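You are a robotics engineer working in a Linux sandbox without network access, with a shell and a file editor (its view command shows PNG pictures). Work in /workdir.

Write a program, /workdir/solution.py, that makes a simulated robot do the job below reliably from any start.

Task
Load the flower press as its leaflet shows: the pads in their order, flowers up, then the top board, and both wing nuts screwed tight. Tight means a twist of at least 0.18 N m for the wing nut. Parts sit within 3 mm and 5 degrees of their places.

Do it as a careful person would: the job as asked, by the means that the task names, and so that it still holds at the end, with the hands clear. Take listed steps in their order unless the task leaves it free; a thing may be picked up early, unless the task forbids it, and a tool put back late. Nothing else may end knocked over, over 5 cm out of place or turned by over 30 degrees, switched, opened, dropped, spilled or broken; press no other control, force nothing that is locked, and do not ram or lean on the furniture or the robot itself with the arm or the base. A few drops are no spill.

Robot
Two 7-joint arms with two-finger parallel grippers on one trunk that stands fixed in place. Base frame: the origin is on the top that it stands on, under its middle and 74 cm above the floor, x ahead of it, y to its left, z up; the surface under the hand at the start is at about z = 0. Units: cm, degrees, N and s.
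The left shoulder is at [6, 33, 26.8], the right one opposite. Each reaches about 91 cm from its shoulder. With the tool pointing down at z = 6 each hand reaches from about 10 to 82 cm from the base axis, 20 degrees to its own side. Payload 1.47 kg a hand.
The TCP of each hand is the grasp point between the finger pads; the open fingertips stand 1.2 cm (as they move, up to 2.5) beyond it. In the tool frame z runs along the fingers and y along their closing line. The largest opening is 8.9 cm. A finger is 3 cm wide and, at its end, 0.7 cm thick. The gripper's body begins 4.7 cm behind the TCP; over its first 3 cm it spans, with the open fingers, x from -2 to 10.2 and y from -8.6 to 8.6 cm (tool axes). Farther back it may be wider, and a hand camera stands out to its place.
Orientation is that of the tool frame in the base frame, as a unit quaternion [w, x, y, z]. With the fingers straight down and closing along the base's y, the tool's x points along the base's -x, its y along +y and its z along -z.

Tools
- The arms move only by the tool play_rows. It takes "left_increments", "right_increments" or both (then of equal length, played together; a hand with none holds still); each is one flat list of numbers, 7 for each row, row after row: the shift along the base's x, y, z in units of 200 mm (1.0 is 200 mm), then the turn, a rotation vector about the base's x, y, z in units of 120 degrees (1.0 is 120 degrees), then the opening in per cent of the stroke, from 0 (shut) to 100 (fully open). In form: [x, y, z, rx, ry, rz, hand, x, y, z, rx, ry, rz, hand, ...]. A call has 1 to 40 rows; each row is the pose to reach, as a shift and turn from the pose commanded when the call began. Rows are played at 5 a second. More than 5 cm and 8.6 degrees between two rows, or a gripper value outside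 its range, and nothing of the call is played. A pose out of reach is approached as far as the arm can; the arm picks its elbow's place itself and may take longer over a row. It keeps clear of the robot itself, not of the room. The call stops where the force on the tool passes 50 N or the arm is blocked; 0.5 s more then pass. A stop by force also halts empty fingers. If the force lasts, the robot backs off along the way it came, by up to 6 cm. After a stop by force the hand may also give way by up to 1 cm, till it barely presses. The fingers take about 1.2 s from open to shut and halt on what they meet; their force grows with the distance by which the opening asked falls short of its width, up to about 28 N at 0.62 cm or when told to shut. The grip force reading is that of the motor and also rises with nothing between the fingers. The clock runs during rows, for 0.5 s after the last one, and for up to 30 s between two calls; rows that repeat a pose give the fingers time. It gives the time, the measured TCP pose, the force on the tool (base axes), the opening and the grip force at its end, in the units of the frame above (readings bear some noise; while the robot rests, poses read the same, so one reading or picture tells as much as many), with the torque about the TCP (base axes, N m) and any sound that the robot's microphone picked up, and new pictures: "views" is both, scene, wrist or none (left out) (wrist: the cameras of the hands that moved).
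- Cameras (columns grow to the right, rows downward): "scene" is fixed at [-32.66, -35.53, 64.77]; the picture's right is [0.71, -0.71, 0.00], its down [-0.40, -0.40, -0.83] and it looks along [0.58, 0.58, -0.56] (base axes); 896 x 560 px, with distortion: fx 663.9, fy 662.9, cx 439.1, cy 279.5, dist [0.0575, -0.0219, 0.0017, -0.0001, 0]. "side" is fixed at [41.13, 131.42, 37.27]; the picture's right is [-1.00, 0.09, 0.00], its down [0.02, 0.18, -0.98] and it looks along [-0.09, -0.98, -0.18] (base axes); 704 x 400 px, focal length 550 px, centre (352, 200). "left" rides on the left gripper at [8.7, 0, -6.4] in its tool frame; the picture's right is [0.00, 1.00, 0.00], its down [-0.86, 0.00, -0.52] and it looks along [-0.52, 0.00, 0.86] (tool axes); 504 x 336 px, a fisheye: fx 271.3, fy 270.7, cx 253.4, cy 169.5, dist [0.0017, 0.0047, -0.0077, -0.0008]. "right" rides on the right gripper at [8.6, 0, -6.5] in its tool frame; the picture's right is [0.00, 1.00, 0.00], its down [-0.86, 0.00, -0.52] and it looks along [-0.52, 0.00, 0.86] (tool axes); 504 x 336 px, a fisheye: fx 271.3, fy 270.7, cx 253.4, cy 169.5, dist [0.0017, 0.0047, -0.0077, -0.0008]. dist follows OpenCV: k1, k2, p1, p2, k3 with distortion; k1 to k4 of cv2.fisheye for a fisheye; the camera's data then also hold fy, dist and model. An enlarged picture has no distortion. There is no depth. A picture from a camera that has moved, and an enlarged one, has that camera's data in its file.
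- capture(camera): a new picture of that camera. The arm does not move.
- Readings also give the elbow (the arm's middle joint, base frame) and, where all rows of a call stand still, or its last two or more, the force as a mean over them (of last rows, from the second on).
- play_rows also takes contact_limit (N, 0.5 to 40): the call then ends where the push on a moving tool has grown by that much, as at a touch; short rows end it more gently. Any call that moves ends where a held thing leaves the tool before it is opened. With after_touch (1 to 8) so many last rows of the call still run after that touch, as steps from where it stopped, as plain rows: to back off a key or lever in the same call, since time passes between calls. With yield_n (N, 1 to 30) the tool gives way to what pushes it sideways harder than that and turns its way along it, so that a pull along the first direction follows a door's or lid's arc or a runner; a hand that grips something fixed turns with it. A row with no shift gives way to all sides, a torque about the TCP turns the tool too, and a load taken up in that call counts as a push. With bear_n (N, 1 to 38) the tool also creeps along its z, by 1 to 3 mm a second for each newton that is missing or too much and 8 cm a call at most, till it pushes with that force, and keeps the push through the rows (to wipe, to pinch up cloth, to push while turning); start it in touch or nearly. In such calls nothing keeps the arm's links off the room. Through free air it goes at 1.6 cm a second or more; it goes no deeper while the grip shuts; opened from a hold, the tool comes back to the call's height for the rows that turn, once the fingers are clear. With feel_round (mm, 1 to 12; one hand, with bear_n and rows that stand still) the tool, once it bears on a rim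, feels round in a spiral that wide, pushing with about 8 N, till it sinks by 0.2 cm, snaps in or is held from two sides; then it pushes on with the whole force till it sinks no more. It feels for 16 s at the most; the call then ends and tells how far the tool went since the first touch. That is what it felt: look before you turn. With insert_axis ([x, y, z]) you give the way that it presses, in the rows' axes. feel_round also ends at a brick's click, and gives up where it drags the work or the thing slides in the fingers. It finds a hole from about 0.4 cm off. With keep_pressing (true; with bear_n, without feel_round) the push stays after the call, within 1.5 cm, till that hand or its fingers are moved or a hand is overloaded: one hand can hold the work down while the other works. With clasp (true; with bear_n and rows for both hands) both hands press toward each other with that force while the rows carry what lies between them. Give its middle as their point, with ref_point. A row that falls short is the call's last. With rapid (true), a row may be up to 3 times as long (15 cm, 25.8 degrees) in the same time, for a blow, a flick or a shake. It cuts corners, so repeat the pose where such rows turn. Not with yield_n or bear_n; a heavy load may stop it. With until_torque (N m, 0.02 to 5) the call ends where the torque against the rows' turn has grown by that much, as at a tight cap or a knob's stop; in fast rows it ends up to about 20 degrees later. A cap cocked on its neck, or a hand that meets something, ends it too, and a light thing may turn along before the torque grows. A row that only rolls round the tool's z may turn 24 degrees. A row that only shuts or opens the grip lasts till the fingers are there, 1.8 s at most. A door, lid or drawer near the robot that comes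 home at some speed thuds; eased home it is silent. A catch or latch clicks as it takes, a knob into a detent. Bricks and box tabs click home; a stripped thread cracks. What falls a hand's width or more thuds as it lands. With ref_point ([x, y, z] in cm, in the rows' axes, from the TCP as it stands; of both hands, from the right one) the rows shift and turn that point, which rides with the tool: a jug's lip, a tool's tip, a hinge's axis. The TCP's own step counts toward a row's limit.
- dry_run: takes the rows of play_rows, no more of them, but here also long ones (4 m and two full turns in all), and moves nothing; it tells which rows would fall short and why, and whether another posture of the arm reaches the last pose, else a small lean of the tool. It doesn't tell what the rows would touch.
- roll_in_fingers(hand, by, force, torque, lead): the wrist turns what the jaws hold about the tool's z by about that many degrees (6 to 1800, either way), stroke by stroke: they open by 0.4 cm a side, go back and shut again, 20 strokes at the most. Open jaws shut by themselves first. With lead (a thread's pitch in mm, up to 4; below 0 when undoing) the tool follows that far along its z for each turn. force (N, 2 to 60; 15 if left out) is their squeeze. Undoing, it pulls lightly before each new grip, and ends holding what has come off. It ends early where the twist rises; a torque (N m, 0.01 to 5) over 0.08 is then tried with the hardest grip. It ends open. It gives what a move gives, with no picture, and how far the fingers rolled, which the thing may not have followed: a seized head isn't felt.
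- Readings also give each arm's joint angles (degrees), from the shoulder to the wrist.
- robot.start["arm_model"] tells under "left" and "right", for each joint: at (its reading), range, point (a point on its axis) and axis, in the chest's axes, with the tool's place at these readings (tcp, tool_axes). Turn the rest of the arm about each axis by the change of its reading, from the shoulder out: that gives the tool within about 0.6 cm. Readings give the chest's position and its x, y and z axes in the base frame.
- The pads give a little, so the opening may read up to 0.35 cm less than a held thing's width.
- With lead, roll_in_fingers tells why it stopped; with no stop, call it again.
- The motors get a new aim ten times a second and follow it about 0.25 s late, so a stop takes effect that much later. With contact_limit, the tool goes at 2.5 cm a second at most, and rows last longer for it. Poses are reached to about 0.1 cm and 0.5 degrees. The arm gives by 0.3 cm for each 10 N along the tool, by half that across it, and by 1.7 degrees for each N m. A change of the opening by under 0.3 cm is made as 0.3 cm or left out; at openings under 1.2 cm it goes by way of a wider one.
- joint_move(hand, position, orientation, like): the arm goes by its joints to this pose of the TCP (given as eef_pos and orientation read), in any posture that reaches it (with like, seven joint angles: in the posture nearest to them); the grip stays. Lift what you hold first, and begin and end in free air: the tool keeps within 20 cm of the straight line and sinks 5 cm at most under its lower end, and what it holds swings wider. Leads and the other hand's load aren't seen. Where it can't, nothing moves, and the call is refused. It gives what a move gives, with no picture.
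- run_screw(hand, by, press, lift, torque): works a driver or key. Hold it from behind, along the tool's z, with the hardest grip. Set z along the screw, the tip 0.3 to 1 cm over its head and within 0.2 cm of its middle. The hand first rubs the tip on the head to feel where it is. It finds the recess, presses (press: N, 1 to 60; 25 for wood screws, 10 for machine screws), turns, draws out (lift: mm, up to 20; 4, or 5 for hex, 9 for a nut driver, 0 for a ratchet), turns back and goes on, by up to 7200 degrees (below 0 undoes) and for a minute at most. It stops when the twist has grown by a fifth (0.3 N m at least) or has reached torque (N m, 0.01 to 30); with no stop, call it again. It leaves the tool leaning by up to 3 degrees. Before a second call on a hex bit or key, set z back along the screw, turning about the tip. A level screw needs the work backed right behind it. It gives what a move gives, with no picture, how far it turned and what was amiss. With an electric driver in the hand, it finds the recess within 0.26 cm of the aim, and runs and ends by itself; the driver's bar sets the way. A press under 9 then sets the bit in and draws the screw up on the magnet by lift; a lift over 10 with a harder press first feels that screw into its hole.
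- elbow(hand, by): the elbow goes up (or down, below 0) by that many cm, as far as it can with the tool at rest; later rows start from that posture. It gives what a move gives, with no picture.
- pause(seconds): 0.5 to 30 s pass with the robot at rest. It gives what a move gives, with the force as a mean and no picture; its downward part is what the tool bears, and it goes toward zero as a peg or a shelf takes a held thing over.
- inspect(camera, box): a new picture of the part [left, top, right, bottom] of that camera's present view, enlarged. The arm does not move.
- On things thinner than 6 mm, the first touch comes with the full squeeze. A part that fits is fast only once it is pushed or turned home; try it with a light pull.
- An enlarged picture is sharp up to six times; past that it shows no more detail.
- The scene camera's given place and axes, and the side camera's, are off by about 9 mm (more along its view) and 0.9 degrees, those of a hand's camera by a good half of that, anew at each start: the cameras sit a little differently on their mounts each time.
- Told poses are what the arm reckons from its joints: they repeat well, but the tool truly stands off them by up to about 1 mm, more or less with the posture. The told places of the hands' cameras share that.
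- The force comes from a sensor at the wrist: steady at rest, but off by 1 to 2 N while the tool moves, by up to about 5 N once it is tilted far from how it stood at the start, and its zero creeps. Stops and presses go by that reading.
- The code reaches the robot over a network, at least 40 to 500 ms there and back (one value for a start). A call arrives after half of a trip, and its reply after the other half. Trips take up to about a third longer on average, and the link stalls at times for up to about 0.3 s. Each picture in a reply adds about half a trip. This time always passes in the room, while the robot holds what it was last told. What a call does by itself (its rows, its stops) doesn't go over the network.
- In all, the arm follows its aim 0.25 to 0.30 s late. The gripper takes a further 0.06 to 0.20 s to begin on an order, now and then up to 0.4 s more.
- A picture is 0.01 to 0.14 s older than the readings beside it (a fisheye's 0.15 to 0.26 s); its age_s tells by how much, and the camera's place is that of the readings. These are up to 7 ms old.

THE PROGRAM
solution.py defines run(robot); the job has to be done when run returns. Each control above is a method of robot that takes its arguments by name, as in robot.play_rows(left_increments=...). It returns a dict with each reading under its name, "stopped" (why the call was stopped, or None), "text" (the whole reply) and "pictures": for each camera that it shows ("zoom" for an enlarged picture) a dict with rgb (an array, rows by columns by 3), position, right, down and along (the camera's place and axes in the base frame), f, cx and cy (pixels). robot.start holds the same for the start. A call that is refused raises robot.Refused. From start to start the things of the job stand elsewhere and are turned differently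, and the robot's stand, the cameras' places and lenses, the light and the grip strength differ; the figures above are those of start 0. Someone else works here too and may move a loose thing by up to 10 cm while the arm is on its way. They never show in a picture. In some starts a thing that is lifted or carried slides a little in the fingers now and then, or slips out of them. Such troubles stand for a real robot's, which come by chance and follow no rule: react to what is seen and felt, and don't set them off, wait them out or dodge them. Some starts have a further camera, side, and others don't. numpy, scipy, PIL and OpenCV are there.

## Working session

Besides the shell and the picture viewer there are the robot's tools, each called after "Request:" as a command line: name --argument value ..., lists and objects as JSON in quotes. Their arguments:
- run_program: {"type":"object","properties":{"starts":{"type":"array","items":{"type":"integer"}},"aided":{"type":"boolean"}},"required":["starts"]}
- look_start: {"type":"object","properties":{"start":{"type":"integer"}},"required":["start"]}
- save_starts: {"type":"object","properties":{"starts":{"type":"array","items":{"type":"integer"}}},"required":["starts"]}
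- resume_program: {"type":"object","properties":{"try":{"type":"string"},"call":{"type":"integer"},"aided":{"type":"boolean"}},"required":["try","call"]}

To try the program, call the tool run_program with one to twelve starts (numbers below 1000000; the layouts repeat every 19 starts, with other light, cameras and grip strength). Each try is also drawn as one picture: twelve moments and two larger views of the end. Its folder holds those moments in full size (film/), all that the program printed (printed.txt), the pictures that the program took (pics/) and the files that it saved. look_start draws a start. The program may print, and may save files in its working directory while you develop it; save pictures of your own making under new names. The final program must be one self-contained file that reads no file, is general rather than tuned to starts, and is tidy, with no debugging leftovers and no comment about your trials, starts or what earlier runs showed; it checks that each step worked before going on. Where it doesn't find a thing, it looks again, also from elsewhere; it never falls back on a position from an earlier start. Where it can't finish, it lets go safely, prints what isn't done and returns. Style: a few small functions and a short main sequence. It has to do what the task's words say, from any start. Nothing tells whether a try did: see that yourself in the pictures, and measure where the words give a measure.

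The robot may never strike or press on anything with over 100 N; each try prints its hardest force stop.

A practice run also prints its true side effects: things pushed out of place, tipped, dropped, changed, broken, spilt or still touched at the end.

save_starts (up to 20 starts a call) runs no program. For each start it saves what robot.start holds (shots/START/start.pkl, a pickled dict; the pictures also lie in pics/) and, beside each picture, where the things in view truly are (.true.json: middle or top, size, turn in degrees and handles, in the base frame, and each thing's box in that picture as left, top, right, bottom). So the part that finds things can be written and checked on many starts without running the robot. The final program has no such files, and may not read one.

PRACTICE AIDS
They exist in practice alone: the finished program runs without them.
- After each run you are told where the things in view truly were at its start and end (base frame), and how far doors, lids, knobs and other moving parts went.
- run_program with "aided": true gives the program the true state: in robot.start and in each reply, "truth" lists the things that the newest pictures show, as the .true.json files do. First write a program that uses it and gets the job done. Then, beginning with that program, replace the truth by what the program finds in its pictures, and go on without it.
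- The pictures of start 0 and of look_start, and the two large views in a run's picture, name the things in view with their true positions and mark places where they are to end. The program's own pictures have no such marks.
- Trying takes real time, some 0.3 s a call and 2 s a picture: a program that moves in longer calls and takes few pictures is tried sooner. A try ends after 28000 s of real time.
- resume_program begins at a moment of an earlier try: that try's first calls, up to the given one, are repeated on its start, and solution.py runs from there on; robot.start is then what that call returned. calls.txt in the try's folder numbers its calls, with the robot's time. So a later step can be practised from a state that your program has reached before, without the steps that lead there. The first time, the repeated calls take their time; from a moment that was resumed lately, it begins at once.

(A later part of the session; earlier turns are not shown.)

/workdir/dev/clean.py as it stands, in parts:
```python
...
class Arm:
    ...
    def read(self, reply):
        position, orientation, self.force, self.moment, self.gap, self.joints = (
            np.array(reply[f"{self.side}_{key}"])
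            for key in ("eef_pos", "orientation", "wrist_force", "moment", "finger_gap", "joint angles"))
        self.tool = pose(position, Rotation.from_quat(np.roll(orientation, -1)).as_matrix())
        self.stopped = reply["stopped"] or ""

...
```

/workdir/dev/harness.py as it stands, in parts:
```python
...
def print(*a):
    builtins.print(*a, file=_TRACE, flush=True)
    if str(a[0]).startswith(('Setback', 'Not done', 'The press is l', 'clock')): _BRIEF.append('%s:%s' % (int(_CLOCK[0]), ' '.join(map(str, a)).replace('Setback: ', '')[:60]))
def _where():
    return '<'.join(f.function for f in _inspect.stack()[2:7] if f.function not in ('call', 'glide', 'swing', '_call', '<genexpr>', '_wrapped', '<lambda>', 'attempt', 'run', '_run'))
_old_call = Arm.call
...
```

```bash
cd /workdir/dev; cat p5_job.py
```

```text
# ---------------------------------------------------------------- the bench

TOUR = np.array([[26, 44, 0, 25], [24, 18, 0, 25], [24, -12, 0, 25], [28, 0, -90, 20], [27, 20, -160, 15]])
WORKPLACE, ASIDE = np.array([30, 4]), shift(34, 34, 24) @ facing(0)
SLIDE = 2.4  # room for a thing to sink in the fingers without catching on the craft board's edge
MEETING = {side: shift(37, 0, 23) @ facing(yaw, 90) @ turn(z=-90) @ shift(PASSING_OFFSET, 0, 0.5 - finger_reach(WIDTH))
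           for side, yaw in (("left", -90), ("right", 90))}
Hold = namedtuple("Hold", "arm home height")


class Bench:
    """Keeps track of what lies where, and moves it about."""

    def __init__(self, robot):
        self.left = Arm(robot, "left", [60, 0, -110, 80, 0, 100, 0])
        self.right = Arm(robot, "right", [0, -5, 0, 80, 0, 95, 0])
        self.right.model["range"][1, 0] = -24  # keeps this elbow from swinging back toward the wall
        self.right_shoulder = np.r_[self.right.foot + [0, 8], robot.start["chest position"][2]]
        self.layers, self.press, self.slabs, self.nuts = [BASE], None, {}, []
        self.ground, self.known, self.calibrated = None, False, False
        self.held, self.dropped, self.missed = None, None, []
        self.random, self.surveys = np.random.default_rng(0), 0

    def parts(self, without=None):
        return [part for part in (self.press, *self.slabs.values(), *self.nuts) if part not in (None, without)]

    def other(self, arm):
        return self.right if arm is self.left else self.left

    def bolt(self, end, z=BOLT_TIP):
        return self.press.pose @ shift(end * HOLE, 0, z)

    def far_edge(self):
        return FLOOR[self.ground > 0, 0].max()

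    def column_distances(self, points):
        return norm(points[..., None, :2] - [self.left.foot, self.right.foot, (0, 0)], axis=-1)

    def press_stands_level(self):
        return self.press.spread is FLAT and np.ptp(lookup(self.ground, self.press.points)) == 0

    def covers_press(self, slab):
        return self.press and lookup(height_chart([self.press]), slab.middle) > 0

    def obstacles(self, without=None):
        return widen(np.maximum(self.ground, height_chart(self.parts(without))), 0.2)

    def allows(self, arm, T, grasp, heights):
        """Whether the hand fits at this pose, clear of the parts, the leaflet and the robot's columns."""
        points = carry(T, hand_points(grasp))
        floor = np.maximum(lookup(heights, points) - 0.05, 1.4 * (points[:, 0] - self.far_edge() - 0.5))
        gaps = np.c_[points[:, 2] - floor, self.column_distances(points) - [8, 8, 6.5],
                     norm(points - self.right_shoulder, axis=1) - 10]
        return gaps.min() > 0 and T[2, 2] < -0.4 and abs(T[2, 1]) < 0.75 and arm.reaches(T)

    # ---- looking

    def look_at(self, point, zoom=False):
        """A view of the point from above, or from as near above it as the left hand gets."""
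        arm, heights = self.left, self.obstacles()
        arm.rise()
        for lean, swing in product((0, 30, 55), (0, 45, -45, 90, -90, 135, -135, 180)):
            T = pose(point) @ facing(heading(arm.aim[:, 0]) + swing, lean) @ shift(2 + lean / 12, 0, -12 - lean / 7)
            if self.allows(arm, T, SLAB_GRASPS[0], heights + 4):
                arm.travel(T)
                return arm.look(point if zoom else None)
        raise Setback("there is no place to look from")

    def survey(self):
        """Looks the whole bench over, from other places each time."""
        self.right.rest()
        self.left.rise()
        views = []
        for x, y, yaw, lean in TOUR + self.random.uniform(-1, 1, TOUR.shape) * [2, 4, 30, 5] * min(self.surveys, 1):
            if self.left.posture(shift(x, y, 26) @ facing(yaw, lean)) is not None:
                self.left.travel(shift(x, y, 26) @ facing(yaw, lean))
                views.append(self.left.look())
        self.surveys += 1
        if not self.calibrated:
            self.left.mount[:] = 0
            self.calibrated = calibrate(views, self.left.mount, find_ground(views)) > 0.6
            need(self.calibrated, "the views do not agree")
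        self.ground = find_ground(views)
        self.slabs = find_slabs(views, {1.6, stack_height(self.layers)}, self.far_edge() + 3)
        for due in ORDER[len(self.layers) - 1:][:1]:
            if self.dropped is not None and (due not in self.slabs or self.covers_press(self.slabs[due])):
                self.find_dropped(views, due)
        self.find_press(views, self.layers)
        self.find_nuts(views)
        self.known = True

    def find_dropped(self, views, name):
        """Looks from two sides for a slab near where the hand last let go."""
        spot = np.r_[self.dropped[:2, 3] + self.random.uniform(-3, 3, 2), 10]
        views += [self.look_at(spot + side * self.dropped[:3, 1] * [1, 1, 0]) for side in (-6, 6)]
        others = [part for part in (self.press, *self.slabs.values()) if part.name not in (name, *self.layers)]
        slab = find_tumbled(views, name, spot, np.maximum(self.ground, height_chart(others)), others)
        need(slab, f"the {name} is not in sight")
        self.slabs[name] = slab

    def appraise_press(self, views, layers, T):
        """How well the views show a press with these layers near this pose: (share, part)."""
        kind, loose = KINDS[layers[-1]], list(self.slabs.values())
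        if kind.petal == kind.face and self.press and T[:, 0] @ self.press.pose[:, 0] < 0:
            T = T @ turn(z=180)
        press = Part("press", stack_shape(layers), T)
        share = settle(press, views, self.ground, loose)
        face = press.pose @ shift(z=stack_height(layers))
        _, name, top = identify(views, face, loose)
        tallies = name == layers[-1] and (kind.petal == kind.face or norm(offset(top, face)) < 90)
        return share * (tallies and -0.25 < press.points[:, 2].min() < 2), press

    def find_press(self, views, layers):
        """Finds the press with these layers, where it was or under a slab like its topmost."""
        starts = [self.press.pose] if self.press else []
        if layers[-1] in self.slabs:
            starts.append(self.slabs[layers[-1]].pose @ shift(z=-stack_height(layers[:-1])))
        self.slabs = {name: slab for name, slab in self.slabs.items() if name not in layers}
        for share, press in (self.appraise_press(views, layers, T) for T in starts if T[2, 3] > -0.4):
            if share > 0.5:
                self.layers, self.press = layers, press
                return
        hidden = layers == self.layers and any(map(self.covers_press, self.slabs.values()))
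        need(hidden, "the press is not to be seen as it should be")

    def check_press(self, *added):
        self.find_press([self.look_at(self.press.pose[:3, 3] + [0, 0, 5])], [*self.layers, *added])

    def find_nuts(self, views):
        self.nuts = []
        beyond = FLOOR[..., 0] > self.far_edge() + 2
        levels = np.where(beyond | (widen(height_chart(self.parts()), 0.6) > 0), np.nan, 0.6)
        spots = list(find_nut_spots(views, self.parts(), levels)[:6])
        if self.layers == list(KINDS):
            top = height_chart([self.press])
            spots[:0] = [self.bolt(end)[:3, 3] for end in (-1, 1)]
            spots += list(find_nut_spots(views, self.parts(), np.where(top > 0, top, np.nan))[:2])
        for spot in spots:
            if len(self.nuts) < 2 and all(norm(spot - nut.middle) > 2 for nut in self.nuts):
                with suppress(Setback):
                    nut = find_nut(self.look_at(spot, zoom=True), spot, self.ground, self.parts())
                    self.nuts += [nut] if nut and all(norm(nut.middle - other.middle) > 1 for other in self.nuts) else []

    def look_again(self, part):
        """Measures the part anew from where the left hand is; it has to lie as it did."""
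        before = part.points
        if part.shape is NUT:
            view = self.left.look(part.middle)
            share = locate(part, view, turned_about(part.pose), 0.8, self.parts(part))
            rest_on(part, view, lookup(self.ground, part.points))
        else:
            share = settle(part, [self.left.look()], self.ground, self.parts(part))
        need(share > 0.45 and abs(part.points - before).max() < 1.2, f"the {part.name} is not where it was")

    # ---- moving

    def places(self, part, yaws=range(0, 360, 30)):
        """Level poses for the part, those with room about them and near the workplace first."""
        free = (height_chart(self.parts(part)) == 0) & (self.column_distances(FLOOR) > [22, 14, 14]).all(-1)
        room = cv2.distanceTransform(np.uint8(free), cv2.DIST_L2, 5) * CELL
        sizes = part.shape.edges[:, 0, :2].max(0) + [1, 1 if part is self.press else 2.4]
        patch = grid(*(np.linspace(-size, size, 9) for size in sizes), [0])
        farthest, nearest, leftmost = (34, 23, 16) if part is self.press else (self.far_edge() - 9.5, 17, 36)
        options = []
        for x, y, yaw in product(np.arange(farthest, nearest, -2), range(-24, leftmost), yaws):
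            points = carry(shift(x, y) @ turn(z=yaw), patch)
            under, clearance = lookup(self.ground, points), lookup(room, points).min()
            footing = under if part is self.press else under[2:-2, 2:-2]
            if footing.min() == under.max() and clearance > 0.6:
                effort = norm(WORKPLACE - [x, y]) / 8 + abs(wrap(yaw - heading(part.pose[:, 0]))) / 300
                drawback = effort + abs(np.sin(np.radians(yaw))) + 5 * np.ptp(under)
                merit = min(clearance, 6) - drawback + self.random.uniform(0, 0.3)
                options.append((merit, shift(x, y, under.max()) @ turn(z=yaw)))
        return [T for _, T in ranked(options)]

    def plan(self, part, grasps, goals, arms):
        """The first arm, grasp and goal that suit both where the part lies and the goal, or None."""
        heights = self.obstacles(part)
        for arm in arms:
            usable = [grasp for grasp in grasps if self.allows(arm, part.pose @ grasp.pose, grasp, heights)
                      and all(differ(part.pose @ grasp.pose, T) for T in self.missed)]
            for goal, grasp in product(goals, usable):
                if self.allows(arm, shift(z=0.6) @ goal @ grasp.pose, grasp, heights):
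                    return arm, grasp, goal
        return None

    def approach(self, arm, part, grasp):
        """Brings the hand to just short of the grasp, with a last look on the way."""
        self.other(arm).rest()
        arm.rise()
        arm.grip(grasp.opening)
        arm.travel(raised(part.pose @ grasp.pose @ shift(z=-3), max(HIGH, part.points[:, 2].max() + 6)))
        if arm is self.left:
            self.look_again(part)
        need(arm.feel(part.pose @ grasp.pose @ shift(z=-3)), f"the hand met something over the {part.name}")

    def pick(self, arm, part, grasp, upending=False):
        """Takes the part and lifts it so high that it clears everything else."""
        self.missed.append(part.pose @ grasp.pose)
        self.approach(arm, part, grasp)
        T = part.pose @ grasp.pose
        need(arm.feel(T), f"the hand met something over the {part.name}")
        need(arm.close_on(grasp.width), f"the fingers missed the {part.name}")
        self.missed.pop()
        below = [other for other in self.parts(part) if not (part is self.press and self.bolt_under(other))]
        top = max([MAT_HEIGHT + SLIDE, *(other.points[:, 2].max() for other in below)])
        hanging = norm(part.points - T[:3, 3], axis=1).max() if upending else T[2, 3] - part.points[:, 2].min()
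        sag = 0 if part is self.press else 0.3 * norm(part.middle[:2] - T[:2, 3])
        self.held = Hold(arm, T, max(top + 1.3 + hanging + sag, T[2, 3] + 1.5))
        arm.rise(self.held.height)
        need(arm.holds(grasp.width), f"the {part.name} slipped from the fingers")

    def put(self, T):
        """Carries what is held over everything else and sets it down, with the tool at about this pose."""
        arm, _, height = self.held
        arm.rise(height)
        arm.travel(raised(shift(z=1.5) @ T, height))
        arm.feel(shift(z=-1) @ T)
        self.release(arm)

    def release(self, arm, by=1.8):
        if self.held:
            self.dropped, self.held = self.held.arm.tool, None
        arm.grip(arm.gap + by)
        arm.rise(np.clip(arm.aim[2, 3] + 3, HIGH, HIGH + 4))

    def relocate(self, part, grasps, goals):
        """Carries the part to the first goal that a hand can take it to; failing that, frees it for the next go."""
        plan, self.known = self.plan(part, grasps, goals, (self.left, self.right)), False
        if plan is None:
            self.missed.clear()
            return self.drag(part)
        arm, grasp, goal = plan
        self.pick(arm, part, grasp, upending=abs(tilt(goal) - tilt(part.pose)) > 20)
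        self.missed.append(self.held.home)
        if arm.aim[0, 3] < WORKPLACE[0] - 4:
            arm.move(shift(WORKPLACE[0] - arm.aim[0, 3]) @ arm.aim)
        self.put(goal @ grasp.pose)
        part.pose = goal

    def drag(self, part):
        """Draws a part that the fingers do not fit around toward the open, by a light press on its top."""
        bounds = (FLOOR[..., 0] > self.far_edge() + 1) | (FLOOR[..., 1] > FLOOR[self.ground > 0, 1].max())
        heights = np.where(bounds | (self.column_distances(FLOOR) < 8).any(-1), HIGH, self.obstacles(part))
        crowd, options = widen(heights, 2), []
        for x, y in np.r_[circle(4), circle(8)]:
            path = part.points + np.linspace(0.2, 1, 9)[:, None, None] * [x, y, 0]
            blocked, crowded = (lookup(chart, path) > path[..., 2] + 0.3 for chart in (heights, crowd))
            remote = norm(part.middle[:2] + [x, y] - WORKPLACE)
            options.append((-10 * blocked.mean() - crowded[-1].mean() - remote / 100, shift(x, y) @ part.pose))
        top = shift(*part.middle[:2], lookup(height_chart([part]), part.middle))
        touches = [Grasp(inv(part.pose) @ top @ facing(yaw, lean) @ shift(z=-finger_reach(0)), 0, 0)
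                   for lean, yaw in product((0, 25), range(0, 360, 45))]
        plan = self.plan(part, touches, [goal for _, goal in ranked(options)[:6]], (self.left, self.right))
        need(plan, f"no hand gets at the {part.name}")
        arm, touch, goal = plan
        self.approach(arm, part, touch)
        need(not arm.feel(shift(z=-1) @ part.pose @ touch.pose), f"the fingers missed the {part.name}")
        arm.glide(offset(part.pose, goal), apart(part.pose, goal) / 0.4, bear_n=3, insert_axis=[0, 0, -1])
        arm.aim = arm.tool
        self.release(arm)

    def set_aside(self, part, grasps):
        """Puts a part that is awkward to take in the open, as upright as the hand can turn it."""
        T = turn(z=-heading(part.pose[:, 0])) @ pose(axes=part.pose[:3, :3])
        axes = [np.cross(T[:3, 2], [0, 0, 1]) + [1e-9, 0, 0]] if tilt(T) < 160 else [T[:3, 1], -T[:3, 1]]
        places = [place for yaw in (90, 270, 0, 180, 45, 135, 225, 315) for place in self.places(part, [yaw])[:3]]
        left_overs = (0, 12, 24, 33, 90, 180) if part.shape is NUT else (0, 55, 70, 180)
        goals = [place @ grounded(part.shape, turn(*axis / norm(axis) * max(0, tilt(T) - left_over)) @ T, 0)
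                 for left_over, place, axis in product(left_overs, places, axes)]
        self.relocate(part, sorted(grasps, key=lambda grasp: (part.pose @ grasp.pose)[2, 2].round(1)), goals)

    def turn_over(self, slab):
        """Passes a slab that lies face down to the other hand, which lays it down face up; tells if there was room."""
        plan, self.known = self.plan(slab, PASSING_GRASPS, [slab.pose], (self.left, self.right)), False
        if plan is None:
            return False
        giver, grasp, _ = plan
        taker, heights = self.other(giver), self.obstacles(slab)
        goals = (place @ SLAB_GRASPS[0].pose @ shift(PASSING_OFFSET) for place in self.places(slab))
        goal = next((T for T in goals if self.allows(taker, T, grasp, heights)), None)
        if goal is None:
            return False
        self.pick(giver, slab, grasp, upending=True)
        giver.travel(MEETING[giver.side])
        taker.grip(OPEN)
        taker.travel(MEETING[taker.side] @ shift(z=-5))
        if taker.feel(MEETING[taker.side]) and taker.close_on(WIDTH):
            self.held = Hold(taker, goal, self.held.height)
        spare = self.other(self.held.arm)
        spare.grip(OPEN)
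        spare.move(spare.aim @ shift(z=-8))
        spare.rest()
        self.put(self.held.home)
        return True

    def bolt_under(self, nut):
        """The end of the press (-1 or 1) whose bolt the nut sits on, else 0."""
        x, y, z = (inv(self.press.pose) @ nut.pose)[:3, 3]
        return int(np.sign(x)) if norm([abs(x) - HOLE, y]) < 0.8 and 5.5 < z < 8.4 and tilt(nut.pose) < 20 else 0

    def let_go(self):
        """Puts back what is still held, opens both hands and lifts them."""
        self.known = False
        if self.held and self.held.arm.gap > self.held.arm.opening + WING / 2:
            arm, home, _ = self.held
            try:
                self.put(home)
            except Setback:
                with suppress(Setback):
                    arm.feel(shift(z=home[2, 3] - arm.aim[2, 3]) @ arm.aim)
        for arm in (self.left, self.right):
            with suppress(Setback):
                self.release(arm, by=3)


# ---------------------------------------------------------------- the steps; each tells whether it is done

TIGHT, SEATED, NUT_DROP, TRIES = 0.3, 0.08, 0.75, 12
NUT_PROBES = [shift(0.14 * x, 0.14 * y) for x, y in
              ((0, 0), (1, 0), (-1, 0), (0, 1), (0, -1), (2, 0), (-2, 0), (1, 1), (-1, -1), (1, -1), (-1, 1))]
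SLAB_PROBES = [shift(0.15 * x, 0.15 * y) @ turn(z=yaw) for x, y, yaw in
               ((0, 0, 0), (0, 1, 0), (0, -1, 0), (0, 0, 1), (0, 0, -1), (1, 0, 0), (-1, 0, 0))]


def set_out_base(bench):
    """Brings the base to a level place where the left hand can work over it."""
    press = bench.press
    in_reach = press.pose[0, 3] > 22 and norm(press.points[:, :2] - bench.left.foot, axis=1).min() > 22
    if in_reach and bench.press_stands_level():
        press.pose = press.pose @ turn(z=180 * (press.pose[0, 0] < 0))
        return True
    bench.relocate(press, BOLT_GRASPS, bench.places(press)[:80])
    return False


def lower_onto(arm, seats, drop, step):
    """Lowers the tool to each pose in turn, till what it holds sinks in instead of catching on a bolt's tip."""
    for T in seats:
        arm.move(shift(z=drop + 0.5) @ T)
        arm.feel(shift(z=-0.4) @ T, step)
        if arm.tool[2, 3] < T[2, 3] + min(drop / 2, 0.6):
            return True
    return False


def thread_slab(bench, slab, grip):
    """Measures the held slab beside the press and lowers it over the bolts; tells whether it went down."""
    arm, press, height = bench.left, bench.press, stack_height(bench.layers)
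    arm.rise((press.pose @ shift(z=BOLT_TIP + 1.3) @ grip)[2, 3])
    sides = [press.pose @ shift(0, y, BOLT_TIP + 1.3) @ grip for y in (-8.5, 8.5)]
    arm.travel(min(sides, key=lambda T: apart(T, arm.tool) + 100 * (arm.posture(T) is None)))
    view = arm.look()
    slab.pose, slab.spread = arm.tool @ inv(grip), HELD
    need(arm.holds(WIDTH) and refit(slab, [view]) > 0.5, f"the {slab.name} is not in the fingers as it was")
    need(refit(press, [view], [slab]) > 0.45, "the press is not where it was")
    grip[:] = inv(slab.pose) @ arm.tool
    slab.pose = press.pose @ shift(z=height)
    arm.move(press.pose @ shift(z=BOLT_TIP + 1.3) @ grip)
    return lower_onto(arm, [slab.pose @ probe @ grip for probe in SLAB_PROBES], BOLT_TIP - height, 0.4)


def load(bench, name):
    if name not in bench.layers:
        need(name in bench.slabs, f"the {name} is not in sight")
        slab, seat = bench.slabs[name], bench.press.pose @ shift(z=stack_height(bench.layers))
        plan = bench.plan(slab, SLAB_GRASPS, [seat], [bench.left])
        if plan is None:
            if not bench.turn_over(slab):
                bench.set_aside(slab, SLAB_GRASPS + FACE_DOWN_GRASPS + EDGE_GRASPS)
            return False
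        arm, grasp, _ = plan
        bench.pick(arm, slab, grasp)
        grip = grasp.pose.copy()
        need(any(thread_slab(bench, slab, grip) for _ in range(2)), f"the {name} does not go over the bolts")
        bench.release(arm)
        del bench.slabs[name]
        bench.check_press(name)
    return True


def thread_nut(bench, nut, grasp, seat):
    """Measures the held nut over its bolt and lowers it, probing about where it catches on the tip."""
    arm, bolt = bench.left, Part("bolt", BOLT, shift(z=NUT_DROP) @ seat, FLAT)
    arm.travel(shift(z=2) @ bolt.pose @ grasp.pose)
    view = arm.look(bolt.pose[:3, 3] + [0, 0, 1])
    nut.pose = arm.tool @ inv(grasp.pose)
    level = nut.points[:, 2].min()
    need(locate(nut, view, turned_about(nut.pose), 0.8) > 0.5, "the wing nut is not in the fingers as it was")
    need(locate(bolt, view, [bolt.pose], 1, [nut]) > 0.5, "the bolt is not where it was")
    rest_on(nut, view, [level], 0.25)
    grip, nut.pose = inv(nut.pose) @ arm.tool, shift(*bolt.pose[:2, 3] - seat[:2, 3]) @ seat
    return lower_onto(arm, [nut.pose @ probe @ grip for probe in NUT_PROBES], NUT_DROP, 0.2)


def grip_nut(bench, end, height):
    """Closes the left hand on the nut of this bolt, with the fingertips this far above the top board."""
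    arm, tip = bench.left, bench.bolt(end)[:3, 3]
    arm.rise()
    arm.grip(CLEAR_OF_WINGS)
    arm.travel(pose(tip + [0, 0, 9]) @ facing(90))
    nut = find_nut(arm.look(tip), tip, bench.ground, [bench.press])
    need(nut and bench.bolt_under(nut) == end, "no wing nut sits on the bolt")
    level = bench.bolt(end, stack_height(KINDS))[2, 3] + height + finger_reach(BOSS)
    T = shift(*nut.pose[:2, 3], level) @ facing((heading(nut.pose[:, 0]) + 90) % 180 - 90)
    arm.travel(shift(z=4) @ T)
    need(arm.feel(T), "the hand met something over the wing nut")
    need(arm.close_on(BOSS), "the fingers missed the wing nut")
    return T[:3, 3]


def stroke(arm, station, torque, pace, sink):
    """Turns the gripped nut on, by half a turn at most; tells whether the twist reached the torque."""
    swing = heading(arm.aim[:, 0]) + 90
    if swing < 10:
        arm.grip(CLEAR_OF_WINGS)
        arm.glide(np.r_[station - arm.aim[:3, 3], 0, 0, 180], 8)
        arm.grip(0)
        swing = heading(arm.aim[:, 0]) + 90
    need(arm.holds(BOSS), "the fingers lost the wing nut")
    arm.glide(np.array([0, 0, -sink * swing / 180, 0, 0, -swing]), swing / pace,
              until_torque=max(0.03, float(torque - arm.moment[2])))
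    return bool(arm.stopped)


def start_nut(bench, end):
    """Puts a wing nut on this bolt and turns it till a light pull shows that the thread holds."""
    arm = bench.left
    if end not in map(bench.bolt_under, bench.nuts):
        loose = [nut for nut in bench.nuts if not bench.bolt_under(nut)]
        need(loose, "a wing nut is not in sight")
        nut = min(loose, key=lambda nut: tilt(nut.pose))
        seats = [pose(bench.bolt(end, BOLT_TIP - NUT_DROP)[:3, 3]) @ turn(z=yaw) for yaw in (90, -90)]
        plan = bench.plan(nut, NUT_GRASPS[:2], seats, [arm])
        if plan is None:
            bench.set_aside(nut, NUT_GRASPS + TURNING_GRASPS)
            return False
        _, grasp, seat = plan
        bench.pick(arm, nut, grasp)
        need(thread_nut(bench, nut, grasp, seat), "the wing nut does not go over the bolt")
        bench.release(arm)
    station = grip_nut(bench, end, 0.7)
    any(stroke(arm, station, SEATED, 22.5, 0.15) for _ in range(8))
    arm.move(shift(z=0.6) @ arm.aim)
    pull = -arm.force[2]
    arm.move(shift(z=-0.5) @ arm.aim)
    bench.release(arm, by=3)
    pull += arm.force[2]
    bench.check_press()
    return pull > 0.6


def fence_at(T, end):
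    """Where the right hand straddles this end of a press in the pose T."""
    return T @ shift(end * HOLE, 0, stack_height(KINDS)) @ facing(90 - 90 * end, -15)


def workable(bench, T, end):
    """Whether, with the press in the pose T, the left hand gets at this end and the right hand at the other."""
    hands = (bench.left, T @ shift(end * HOLE, 0, 9.2) @ facing(-heading(T[:, 0]))), (bench.right, fence_at(T, -end))
    return abs(T[1, 0]) < 0.35 and all(bench.allows(*hand, NUT_GRASPS[0], bench.ground) for hand in hands)


def tighten(bench, end):
    """Turns this nut tight while the right hand keeps the press from turning along."""
    left, right, press = bench.left, bench.right, bench.press
    if not (bench.press_stands_level() and workable(bench, press.pose, end)):
        places = [T for T in bench.places(press, (0, 180))
                  if all(workable(bench, T @ turn(z=slack), either) for slack, either in product((-8, 8), (-1, 1)))]
        bench.relocate(press, PRESS_GRASPS, places[:20])
        return False
    fence = fence_at(press.pose, -end)
    left.travel(ASIDE)
    right.grip(8)
    right.travel(shift(z=8) @ fence)
    need(right.feel(fence), "the right hand met something over the press")
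    right.grip(WIDTH + 0.5)
    resists = partial(stroke, left, grip_nut(bench, end, 0.3), TIGHT, 4.5, 0.06)
    tight = any(resists() and resists() for _ in range(20))
    bench.release(left, by=3)
    left.travel(ASIDE)
    bench.release(right)
    right.rest()
    bench.check_press()
    return tight


def attempt(bench, step):
    """Repeats a step till it is done, and looks the bench over after each setback."""
    for _ in range(TRIES):
        try:
            if not bench.known:
                bench.survey()
            if step(bench):
                return True
        except Setback as trouble:
            print("Setback:", trouble)
            bench.let_go()
    return False


def run(robot):
    bench = Bench(robot)
    steps = [("set out the base", set_out_base),
             *((f"load the {name}", partial(load, name=name)) for name in ORDER),
             ("start the first wing nut", partial(start_nut, end=-1)),
             ("start the second wing nut", partial(start_nut, end=1)),
             ("tighten the first wing nut", partial(tighten, end=-1)),
             ("tighten the second wing nut", partial(tighten, end=1))]
    while steps and attempt(bench, steps[0][1]):
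        steps.pop(0)
    bench.let_go()
    print("Not done: " + ", ".join(label for label, _ in steps) if steps else "The press is loaded and tight.")
```

```bash
cd /workdir; ls runs/048_start104 runs/048_start104/film; for s in 101 104 105 109; do echo == $s; grep -n roll runs/048_start$s/calls.txt | head -2; wc -l runs/048_start$s/calls.txt; done; cat dev/harness.py; cat dev/preset.py; cat dev/build.sh; diff dev/bak46/p5_job.py dev/bak48/p5_job.py
```

```text
runs/048_start104:
calls.txt
film
film.png
pics
printed.txt
solution.py

runs/048_start104/film:
00_0s.png
01_45s.png
02_94s.png
03_147s.png
04_231s.png
05_319s.png
06_492s.png
07_679s.png
08_836s.png
09_985s.png
10_1223s.png
11_1392s.png
== 101
1008 runs/048_start101/calls.txt
== 104
796 runs/048_start104/calls.txt
== 105
761 runs/048_start105/calls.txt
== 109
557 runs/048_start109/calls.txt


# ======== development harness (not part of the final program)
import pickle, time, inspect as _inspect
np.set_printoptions(precision=2, suppress=True, linewidth=220)
_LOG, _TRUTH, _CLOCK = [], {}, [0]
import builtins
_TRACE, _BRIEF = open('trace.txt', 'w'), []
def print(*a):
    builtins.print(*a, file=_TRACE, flush=True)
    if str(a[0]).startswith(('Setback', 'Not done', 'The press is l', 'clock')): _BRIEF.append('%s:%s' % (int(_CLOCK[0]), ' '.join(map(str, a)).replace('Setback: ', '')[:60]))
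def _where():
    return '<'.join(f.function for f in _inspect.stack()[2:7] if f.function not in ('call', 'glide', 'swing', '_call', '<genexpr>', '_wrapped', '<lambda>', 'attempt', 'run', '_run'))
_old_call = Arm.call
def _call(self, name, **k):
    r = _old_call(self, name, **k)
    s = self.side; _CLOCK[0] = r.get('clock', _CLOCK[0])
    if _CLOCK[0] > 1700: raise SystemExit('clock cap')
    nuts = [t for t in r.get('truth') or [] if t['name'] == 'wing nut']
    for t in r.get('truth') or []: _TRUTH[t['name']] = t
    if nuts: _TRUTH['nuts'] = nuts
    if name in ('capture', 'inspect'):
        _LOG.append(dict(tag=_where(), cam=s, pic=list(r['pictures'].values())[0], tool=self.tool, gap=self.gap, mount=self.mount.copy(), truth=r.get('truth'), clock=_CLOCK[0]))
        print('   . %s pic %d %s' % (_CLOCK[0], len(_LOG) - 1, _where()))
    elif name != 'pause':
        q = r[s + '_orientation']; T = pose(r[s + '_eef_pos'], Rotation.from_quat(np.roll(q, -1)).as_matrix())
        extra = [l[:150] for l in r['text'].split('\n') if l and not l.startswith(('left_', 'right_', 'clock', 'chest', 'stopped', 'truth', 'hardest', 'stops so')) and 'joints allow' not in l]
        print('   . %s %s %s %s yaw %.0f lean %.0f F %s Mz %.2f gap %.2f J %s %s %s' % (_CLOCK[0], s[0], _where(), np.array(r[s + '_eef_pos']), heading(T[:, 1]) + 90, 180 - tilt(T), np.array(r[s + '_wrist_force']), r[s + '_moment'][2], r[s + '_finger_gap'], np.round(r[s + '_joint angles']).astype(int), (r['stopped'] or '')[11:75], extra or ''))
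    return r
Arm.call = _call
def _err(p):
    if p.shape is NUT:
        c = carry(p.pose, [0, 0, 1.1]); ts = _TRUTH.get('nuts')
        t = min(ts, key=lambda t: norm(c - t['centre'])) if ts else None
    else:
        t = _TRUTH.get(BASE if p.name == 'press' else p.name); c = carry(p.pose, [0, 0, 4 if p.name in ('press', BASE) else KINDS[p.name].thickness / 2])
    return '%s %s y%.0f t%.0f%s%s' % (p.name[:6], c, heading(p.pose[:, 0]), tilt(p.pose), ' F' * (p.spread is FLAT), '' if t is None else ' err %s y%.1f t%d' % (c - t['centre'], wrap(2 * (heading(p.pose[:, 0]) - t['yaw'])) / 2, t['tilt']))
def _wrap(owner, name, after):
    old = owner[name] if isinstance(owner, dict) else getattr(owner, name)
    def _wrapped(*a, **k):
        t = time.process_time(); r = old(*a, **k); text = after(r, *a, **k)
        if text: print('%s %s [%.1fs] %s' % (_CLOCK[0], name, time.process_time() - t, text))
        return r
    owner.__setitem__(name, _wrapped) if isinstance(owner, dict) else setattr(owner, name, _wrapped)
_G = globals()
_wrap(Bench, 'survey', lambda r, b: 'mount %s layers %d\n      ' % (b.left.mount, len(b.layers)) + '\n      '.join(_err(p) for p in b.parts()))
_wrap(Bench, 'look_again', lambda r, b, p: _err(p))
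_wrap(Bench, 'appraise_press', lambda r, b, v, l, T: r[0] and '%d %.2f %s' % (len(l), r[0], _err(r[1])))
_wrap(Bench, 'plan', lambda r, b, p, *a: p.name + (' none' if r is None else ' %s grasp %s w%.1f goal %s y%.0f t%.0f' % (r[0].side, twist(r[1].pose @ turn(x=180)), r[1].width, r[2][:3, 3], heading(r[2][:, 0]), tilt(r[2]))))
_wrap(_G, 'find_tumbled', lambda r, *a: str(r and _err(r)))
_wrap(_G, 'calibrate', lambda r, *a: '%.2f' % r)
_wrap(_G, 'find_nut', lambda r, v, s, *a: '%s -> %s' % (s, r and _err(r)))
_wrap(_G, 'thread_slab', lambda r, b, s, g: '%s grip %s press %s' % (r, twist(g @ turn(x=180) @ turn(z=180 * (g[0, 0] < 0))), _err(b.press)))
_wrap(_G, 'thread_nut', lambda r, b, n, g, s: '%s bolt-seat %s' % (r, n.pose[:2, 3] - s[:2, 3]))
for _n in ('set_out_base', 'load', 'start_nut', 'tighten'): _wrap(_G, _n, lambda r, b, **k: '==> %s %s' % (r, k))
_wrap(_G, 'locate', lambda r, p, v, *a: _inspect.stack()[2].function == 'thread_nut' and '%s %.2f in tool %s' % (p.name, r, twist(inv(v.tool @ shift(z=2.68) @ turn(x=180)) @ p.pose @ turn(z=180 * (p.pose[:, 0] @ v.tool[:, 0] < 0)))))
_run = run
def run(robot):
    try: _run(robot)
    except SystemExit: print('Not done: clock cap')
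    finally:
        pickle.dump(_LOG, open('log.pkl', 'wb')); print('clock', _CLOCK[0], 'cpu %.0f' % time.process_time()); builtins.print(' | '.join(_BRIEF[:5] + ['...'] * (len(_BRIEF) > 8) + _BRIEF[5:][-3:]))

# ======== resume preset (development only)
_P = {}
_old_init, _old_attempt, _SKIP = Bench.__init__, attempt, [0]
def _init(self, robot):
    lines = open('/workdir/dev/preset.txt').read().strip().split('\n'); _P.update(eval(lines[0])); _SKIP[0] = _P.get('skip', 0); print(lines[0])
    open('/workdir/dev/preset.txt', 'w').write('\n'.join(lines[1:] or lines))
    st = pickle.load(open('/workdir/shots/%d/start.pkl' % _P['start'], 'rb'))
    for k in ('arm_model', 'pictures', 'chest position'): robot.start[k] = st[k]
    _old_init(self, robot)
    for a in (self.left, self.right): a.opening = min(OPEN, float(a.gap)); a.camera.told = View(st['pictures'][a.side], pose(st[a.side + '_eef_pos'], Rotation.from_quat(np.roll(st[a.side + '_orientation'], -1)).as_matrix()), 8, a.mount).told
    self.left.mount[:] = _P['mount']; self.calibrated = True; self.layers = list(KINDS)[:_P['layers']]
    x, y, z, yaw = _P['press']; self.press = Part('press', stack_shape(self.layers), shift(x, y, z) @ turn(z=yaw), FLAT)
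Bench.__init__ = _init
def attempt(bench, step):
    _SKIP[0] -= 1
    if _SKIP[0] < -_P.get('steps', 99): raise SystemExit
    return _SKIP[0] >= 0 or _old_attempt(bench, step)
#!/bin/bash
cd /workdir; cat dev/p1_geo.py dev/p2_see.py dev/p3_find.py dev/p4_arm.py dev/p5_job.py > dev/clean.py
if [ "$1" = clean ]; then cp dev/clean.py solution.py; elif [ -n "$1" ]; then cat dev/clean.py dev/harness.py "${@/#/dev/}" > solution.py; else cat dev/clean.py dev/harness.py > solution.py; fi
python3 -m py_compile solution.py && wc -l dev/clean.py
6c6,7
< WORKPLACE = np.array([30, 4])
---
> WORKPLACE, ASIDE = np.array([30, 4]), shift(34, 34, 24) @ facing(0)
> SLIDE = 2.4  # room for a thing to sink in the fingers without catching on the craft board's edge
207c208
<         top = max([MAT_HEIGHT, *(other.points[:, 2].max() for other in below)])
---
>         top = max([MAT_HEIGHT + SLIDE, *(other.points[:, 2].max() for other in below)])
473c474,475
<     station, fence = grip_nut(bench, end, 0.3), fence_at(press.pose, -end)
---
>     fence = fence_at(press.pose, -end)
>     left.travel(ASIDE)
478c480
<     resists = partial(stroke, left, station, TIGHT, 4.5, 0.06)
---
>     resists = partial(stroke, left, grip_nut(bench, end, 0.3), TIGHT, 4.5, 0.06)
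480a483
>     left.travel(ASIDE)
```

```bash
cd /workdir; awk '{printf "%s:%s:%s ", $1,$2,substr($4,1,4)} NR%12==0{print ""}' runs/048_start104/calls.txt | sed -n 14,36p
```

```text
157:256.5:capt 158:260.7:play 159:262.7:play 160:264.2:play 161:265.6:play 162:267.2:join 163:268.3:paus 164:268.4:capt 165:270.3:play 166:271.2:play 167:272.6:play 168:273.5:play 
169:276.5:play 170:277.7:play 171:279.0:play 172:279.9:join 173:281.1:paus 174:281.2:capt 175:283.3:play 176:285.6:join 177:286.8:paus 178:286.9:insp 179:290.7:play 180:292.8:play 
181:294.2:play 182:295.7:play 183:298.0:join 184:299.1:paus 185:299.2:insp 186:300.3:play 187:303.0:play 188:304.4:play 189:305.5:play 190:306.8:play 191:307.7:join 192:308.9:paus 
193:309.0:insp 194:313.7:join 195:315.9:play 196:317.6:play 197:319.1:play 198:321.3:play 199:323.0:play 200:325.8:play 201:327.3:play 202:329.6:play 203:331.3:play 204:334.8:play 
205:336.0:play 206:338.3:play 207:340.0:play 208:342.6:play 209:344.1:play 210:346.4:play 211:348.0:play 212:350.8:play 213:352.2:play 214:354.5:play 215:356.1:play 216:358.8:play 
217:360.3:play 218:362.5:play 219:364.2:play 220:366.8:play 221:368.3:play 222:370.6:play 223:372.1:play 224:375.1:play 225:376.6:play 226:378.9:play 227:380.5:play 228:383.6:play 
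229:384.4:play 230:385.3:play 231:386.8:play 232:387.8:play 233:388.9:join 234:390.1:paus 235:390.2:capt 236:392.4:play 237:396.5:join 238:397.6:paus 239:397.8:insp 240:402.0:play 
241:404.1:play 242:405.6:play 243:407.4:play 244:409.4:join 245:410.5:paus 246:410.6:insp 247:411.6:play 248:414.4:play 249:415.6:play 250:416.7:play 251:418.0:play 252:419.0:join 
253:420.1:paus 254:420.2:insp 255:424.9:join 256:427.1:play 257:428.8:play 258:430.3:play 259:432.7:play 260:434.3:play 261:437.7:play 262:439.1:play 263:441.4:play 264:443.1:play 
265:446.1:play 266:447.6:play 267:449.8:play 268:451.5:play 269:454.5:play 270:456.0:play 271:458.2:play 272:460.1:play 273:462.8:play 274:464.2:play 275:466.5:play 276:468.1:play 
277:471.6:play 278:473.0:play 279:475.4:play 280:477.0:play 281:480.1:play 282:481.5:play 283:483.9:play 284:485.4:play 285:488.1:play 286:489.3:play 287:491.6:play 288:493.2:play 
289:496.3:play 290:497.1:play 291:498.0:play 292:499.4:play 293:500.5:play 294:501.5:join 295:502.7:paus 296:502.8:capt 297:506.1:join 298:508.6:join 299:509.7:play 300:511.2:join 
301:512.4:join 302:516.2:play 303:517.5:play 304:518.3:play 305:521.1:join 306:523.6:join 307:524.9:join 308:527.3:play 309:528.1:play 310:529.6:play 311:531.1:play 312:533.0:join 
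313:534.5:join 314:536.1:join 315:537.8:join 316:539.9:join 317:542.0:join 318:543.2:paus 319:543.3:capt 320:545.7:join 321:547.9:join 322:549.1:paus 323:549.2:capt 324:552.0:join 
325:553.2:paus 326:553.3:capt 327:556.7:join 328:559.4:join 329:560.5:paus 330:560.7:capt 331:563.0:join 332:564.1:paus 333:564.3:capt 334:579.0:join 335:580.6:join 336:581.8:paus 
337:581.9:insp 338:584.3:join 339:585.4:paus 340:585.5:insp 341:588.6:join 342:590.2:join 343:592.3:play 344:593.8:join 345:594.9:join 346:598.8:play 347:600.0:play 348:601.5:play 
349:605.1:join 350:606.8:join 351:608.1:join 352:609.7:play 353:610.6:play 354:611.8:play 355:613.3:play 356:614.4:join 357:615.9:join 358:618.2:join 359:620.0:join 360:622.1:join 
361:624.3:join 362:625.4:paus 363:625.5:capt 364:628.4:join 365:629.5:paus 366:629.6:capt 367:631.3:join 368:633.0:join 369:634.1:paus 370:634.2:capt 371:636.4:join 372:638.6:join 
373:639.7:paus 374:639.8:capt 375:642.2:join 376:643.4:paus 377:643.5:capt 378:654.2:join 379:656.6:join 380:657.7:paus 381:657.8:insp 382:659.5:join 383:660.6:paus 384:660.8:insp 
385:663.8:join 386:665.4:join 387:666.7:play 388:668.2:join 389:669.4:join 390:673.2:play 391:674.5:play 392:675.9:play 393:679.4:join 394:681.1:join 395:682.4:join 396:684.0:play 
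397:684.8:play 398:686.1:play 399:687.5:play 400:689.5:join 401:691.0:join 402:692.4:join 403:694.8:join 404:696.8:join 405:699.0:join 406:700.1:paus 407:700.3:capt 408:702.2:join 
409:703.9:join 410:705.1:paus 411:705.2:capt 412:707.7:join 413:709.1:join 414:710.3:paus 415:710.4:capt 416:715.2:join 417:716.3:paus 418:716.5:capt 419:718.5:join 420:719.6:paus 
421:719.8:capt 422:731.2:join 423:732.9:join 424:734.0:paus 425:734.2:insp 426:736.4:join 427:737.6:paus 428:737.7:insp 429:740.7:join 430:742.4:join 431:744.4:play 432:746.0:join 
```

View /workdir/runs/048_start104/film.png

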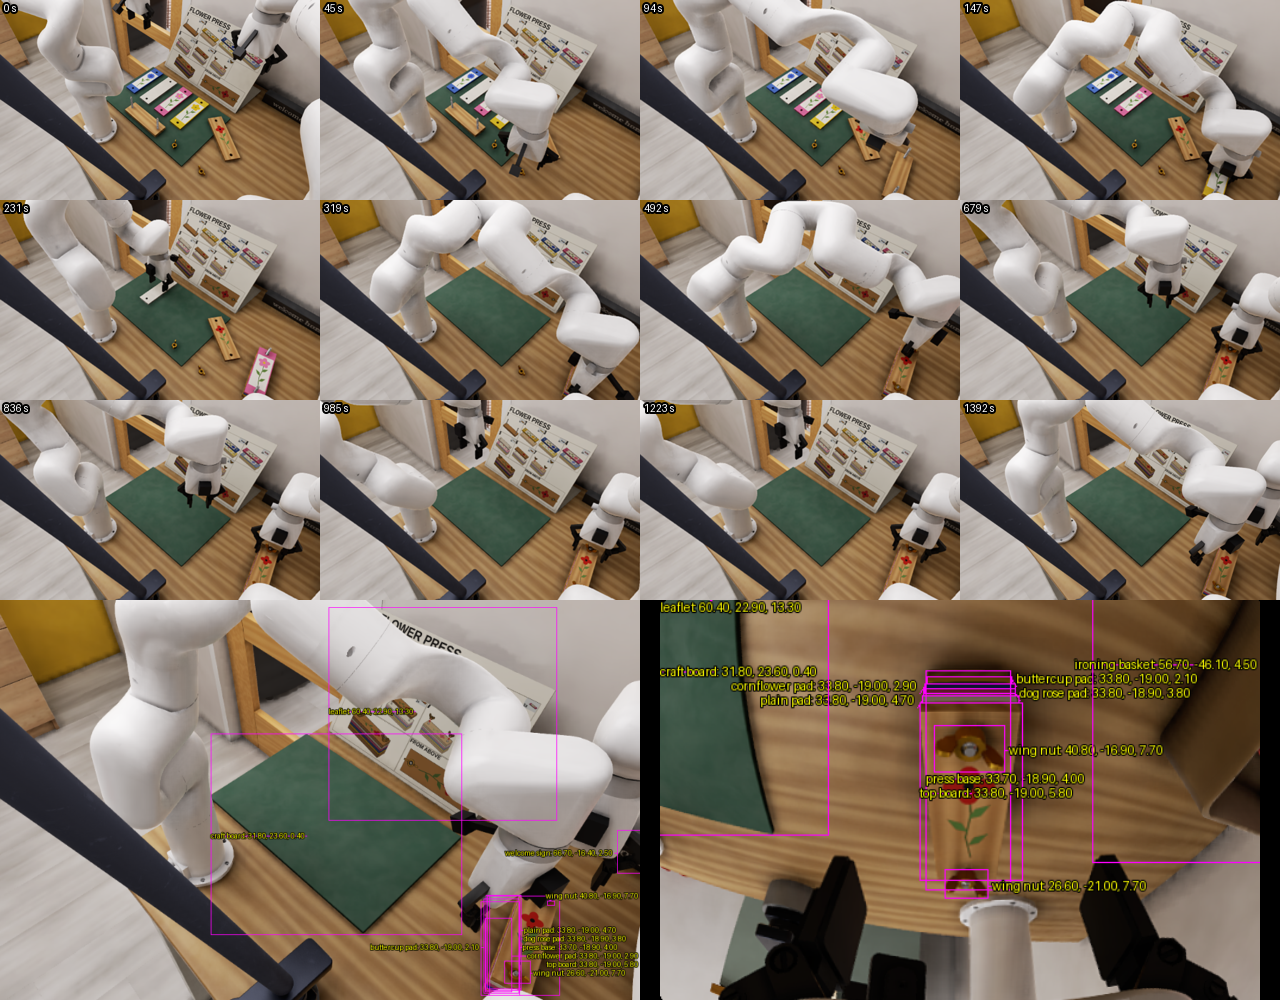

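Request:
save_starts --starts '[101,104,105,109]'

```text
shots/101: start.pkl, pics/000_scene.true.json, pics/000_right.true.json, pics/000_left.true.json, pics/000_side.true.json
shots/104: start.pkl, pics/000_scene.true.json, pics/000_right.true.json, pics/000_left.true.json, pics/000_side.true.json
shots/105: start.pkl, pics/000_scene.true.json, pics/000_right.true.json, pics/000_left.true.json, pics/000_side.true.json
shots/109: start.pkl, pics/000_scene.true.json, pics/000_right.true.json, pics/000_left.true.json, pics/000_side.true.json
```

```bash
cd /workdir/dev; python3 - <<'E'
s=open('harness.py').read()
s=s.replace("""    r = _old_call(self, name, **k)
""","""    try: r = _old_call(self, name, **k)
    except Setback as e:
        print('   ! refused', self.side, _where(), np.array(k.get('position', [])), str(e)[:300]); raise
""")
open('harness.py','w').write(s)
E
grep -h mount ../runs/047_start9*/trace.txt | head -3
echo "dict(start=104,layers=6,press=(33.8,-19.0,0,16),mount=[0,0,0,0,0,0],skip=8,steps=1,cal=False)" > preset.txt
sed -i 's/self.calibrated = True;/self.calibrated = _P.get("cal", True);/' preset.py
cat > tries2.py <<'E'
TRIES = 2
E
./build.sh preset.py tries2.py
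```

```text
52.7 survey [15.9s] mount [ 0.27  0.13 -0.92 -0.52  0.35  0.47] layers 1
140.2 survey [16.4s] mount [ 0.27  0.13 -0.92 -0.52  0.35  0.47] layers 1
   . 395.0 l stroke<start_nut [ 23.64 -16.45   9.62] yaw -83 lean 0 F [ 0.6 -1.5  0.6] Mz -0.01 gap 1.81 J [ 66  20   5 114  -2  46 -11] row 8 (left hand): the torque grew by the amount asked; the comm 
1292 dev/clean.py
```

Request:
resume_program --try "048_start104" --call 296 --aided true

```text
start 104: the program ran to its end; ended at 564 s after 43 calls; force stops 0; side effects: none; picture: runs/050_start104/film.png
truly, at the start (base frame, cm): press base middle [21.3, 24.3, 4.8], turned -88.0 degrees; buttercup pad middle [37.0, 14.3, 1.3], turned 2.0 degrees; cornflower pad middle [36.2, 41.3, 1.3], turned 2.0 degrees; dog rose pad middle [36.7, 23.3, 1.3], turned 2.0 degrees; plain pad middle [36.5, 32.3, 1.3], turned 2.0 degrees; top board middle [37.2, -2.0, 1.2], turned 59.0 degrees; wing nut middle [21.3, 7.7, 1.9], turned 29.0 degrees; wing nut middle [21.2, -5.3, 1.1], turned -107.0 degrees; leaflet middle [60.4, 22.9, 13.3], turned -90.0 degrees; craft board middle [31.8, 23.6, 0.4], turned -88.0 degrees; welcome sign middle [66.7, -16.4, 2.5], turned -90.0 degrees
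truly, at the end (base frame, cm): press base middle [33.7, -18.9, 4.0], turned -164.0 degrees; buttercup pad middle [33.8, -19.0, 2.1], turned 16.0 degrees; cornflower pad middle [33.8, -19.0, 2.9], turned 16.0 degrees; dog rose pad middle [33.8, -18.9, 3.8], turned 17.0 degrees; plain pad middle [33.8, -19.0, 4.7], turned 17.0 degrees; top board middle [33.8, -19.0, 5.8], turned 17.0 degrees; wing nut middle [26.6, -21.0, 7.7], turned 89.0 degrees; wing nut middle [40.8, -16.9, 7.7], turned -91.0 degrees; craft board middle [31.8, 23.6, 0.4], turned -88.0 degrees; leaflet middle [60.4, 22.9, 13.3], turned -90.0 degrees
530:too few parts are in sight | 557:too few parts are in sight | 563:Not done: tighten the first wing nut, tighten the second win | 563:clock 563.5 cpu 6
```

```bash
cd /workdir/dev; echo "dict(start=104,layers=6,press=(33.8,-19.0,0,16),mount=[0,0,0,0,0,0],skip=8,steps=1)" > preset.txt; ./build.sh preset.py tries2.py
```

```text
1292 dev/clean.py
```

Request:
resume_program --try "048_start104" --call 296 --aided true

```text
start 104: the program ran to its end; ended at 656 s after 95 calls; force stops 0; side effects: none; picture: runs/051_start104/film.png
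truly, at the start (base frame, cm): press base middle [21.3, 24.3, 4.8], turned -88.0 degrees; buttercup pad middle [37.0, 14.3, 1.3], turned 2.0 degrees; cornflower pad middle [36.2, 41.3, 1.3], turned 2.0 degrees; dog rose pad middle [36.7, 23.3, 1.3], turned 2.0 degrees; plain pad middle [36.5, 32.3, 1.3], turned 2.0 degrees; top board middle [37.2, -2.0, 1.2], turned 59.0 degrees; wing nut middle [21.3, 7.7, 1.9], turned 29.0 degrees; wing nut middle [21.2, -5.3, 1.1], turned -107.0 degrees; leaflet middle [60.4, 22.9, 13.3], turned -90.0 degrees; craft board middle [31.8, 23.6, 0.4], turned -88.0 degrees; welcome sign middle [66.7, -16.4, 2.5], turned -90.0 degrees
truly, at the end (base frame, cm): press base middle [33.7, -18.9, 4.0], turned -163.0 degrees; buttercup pad middle [33.8, -18.9, 2.1], turned 17.0 degrees; cornflower pad middle [33.7, -18.9, 2.9], turned 17.0 degrees; dog rose pad middle [33.7, -18.8, 3.8], turned 17.0 degrees; plain pad middle [33.7, -18.8, 4.7], turned 17.0 degrees; top board middle [33.8, -18.8, 5.8], turned 17.0 degrees; wing nut middle [26.7, -21.0, 7.7], turned 89.0 degrees; wing nut middle [40.8, -16.8, 7.7], turned -91.0 degrees; welcome sign middle [66.7, -16.4, 2.5], turned -90.0 degrees; ironing basket middle [56.7, -46.1, 4.5], turned 0.0 degrees; craft board middle [31.8, 23.6, 0.4], turned -88.0 degrees; leaflet middle [60.4, 22.9, 13.3], turned -90.0 degrees
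569:the left arm finds no way | 647:the left arm finds no way | 655:Not done: tighten the first wing nut, tighten the second win | 655:clock 655.7 cpu 23
```

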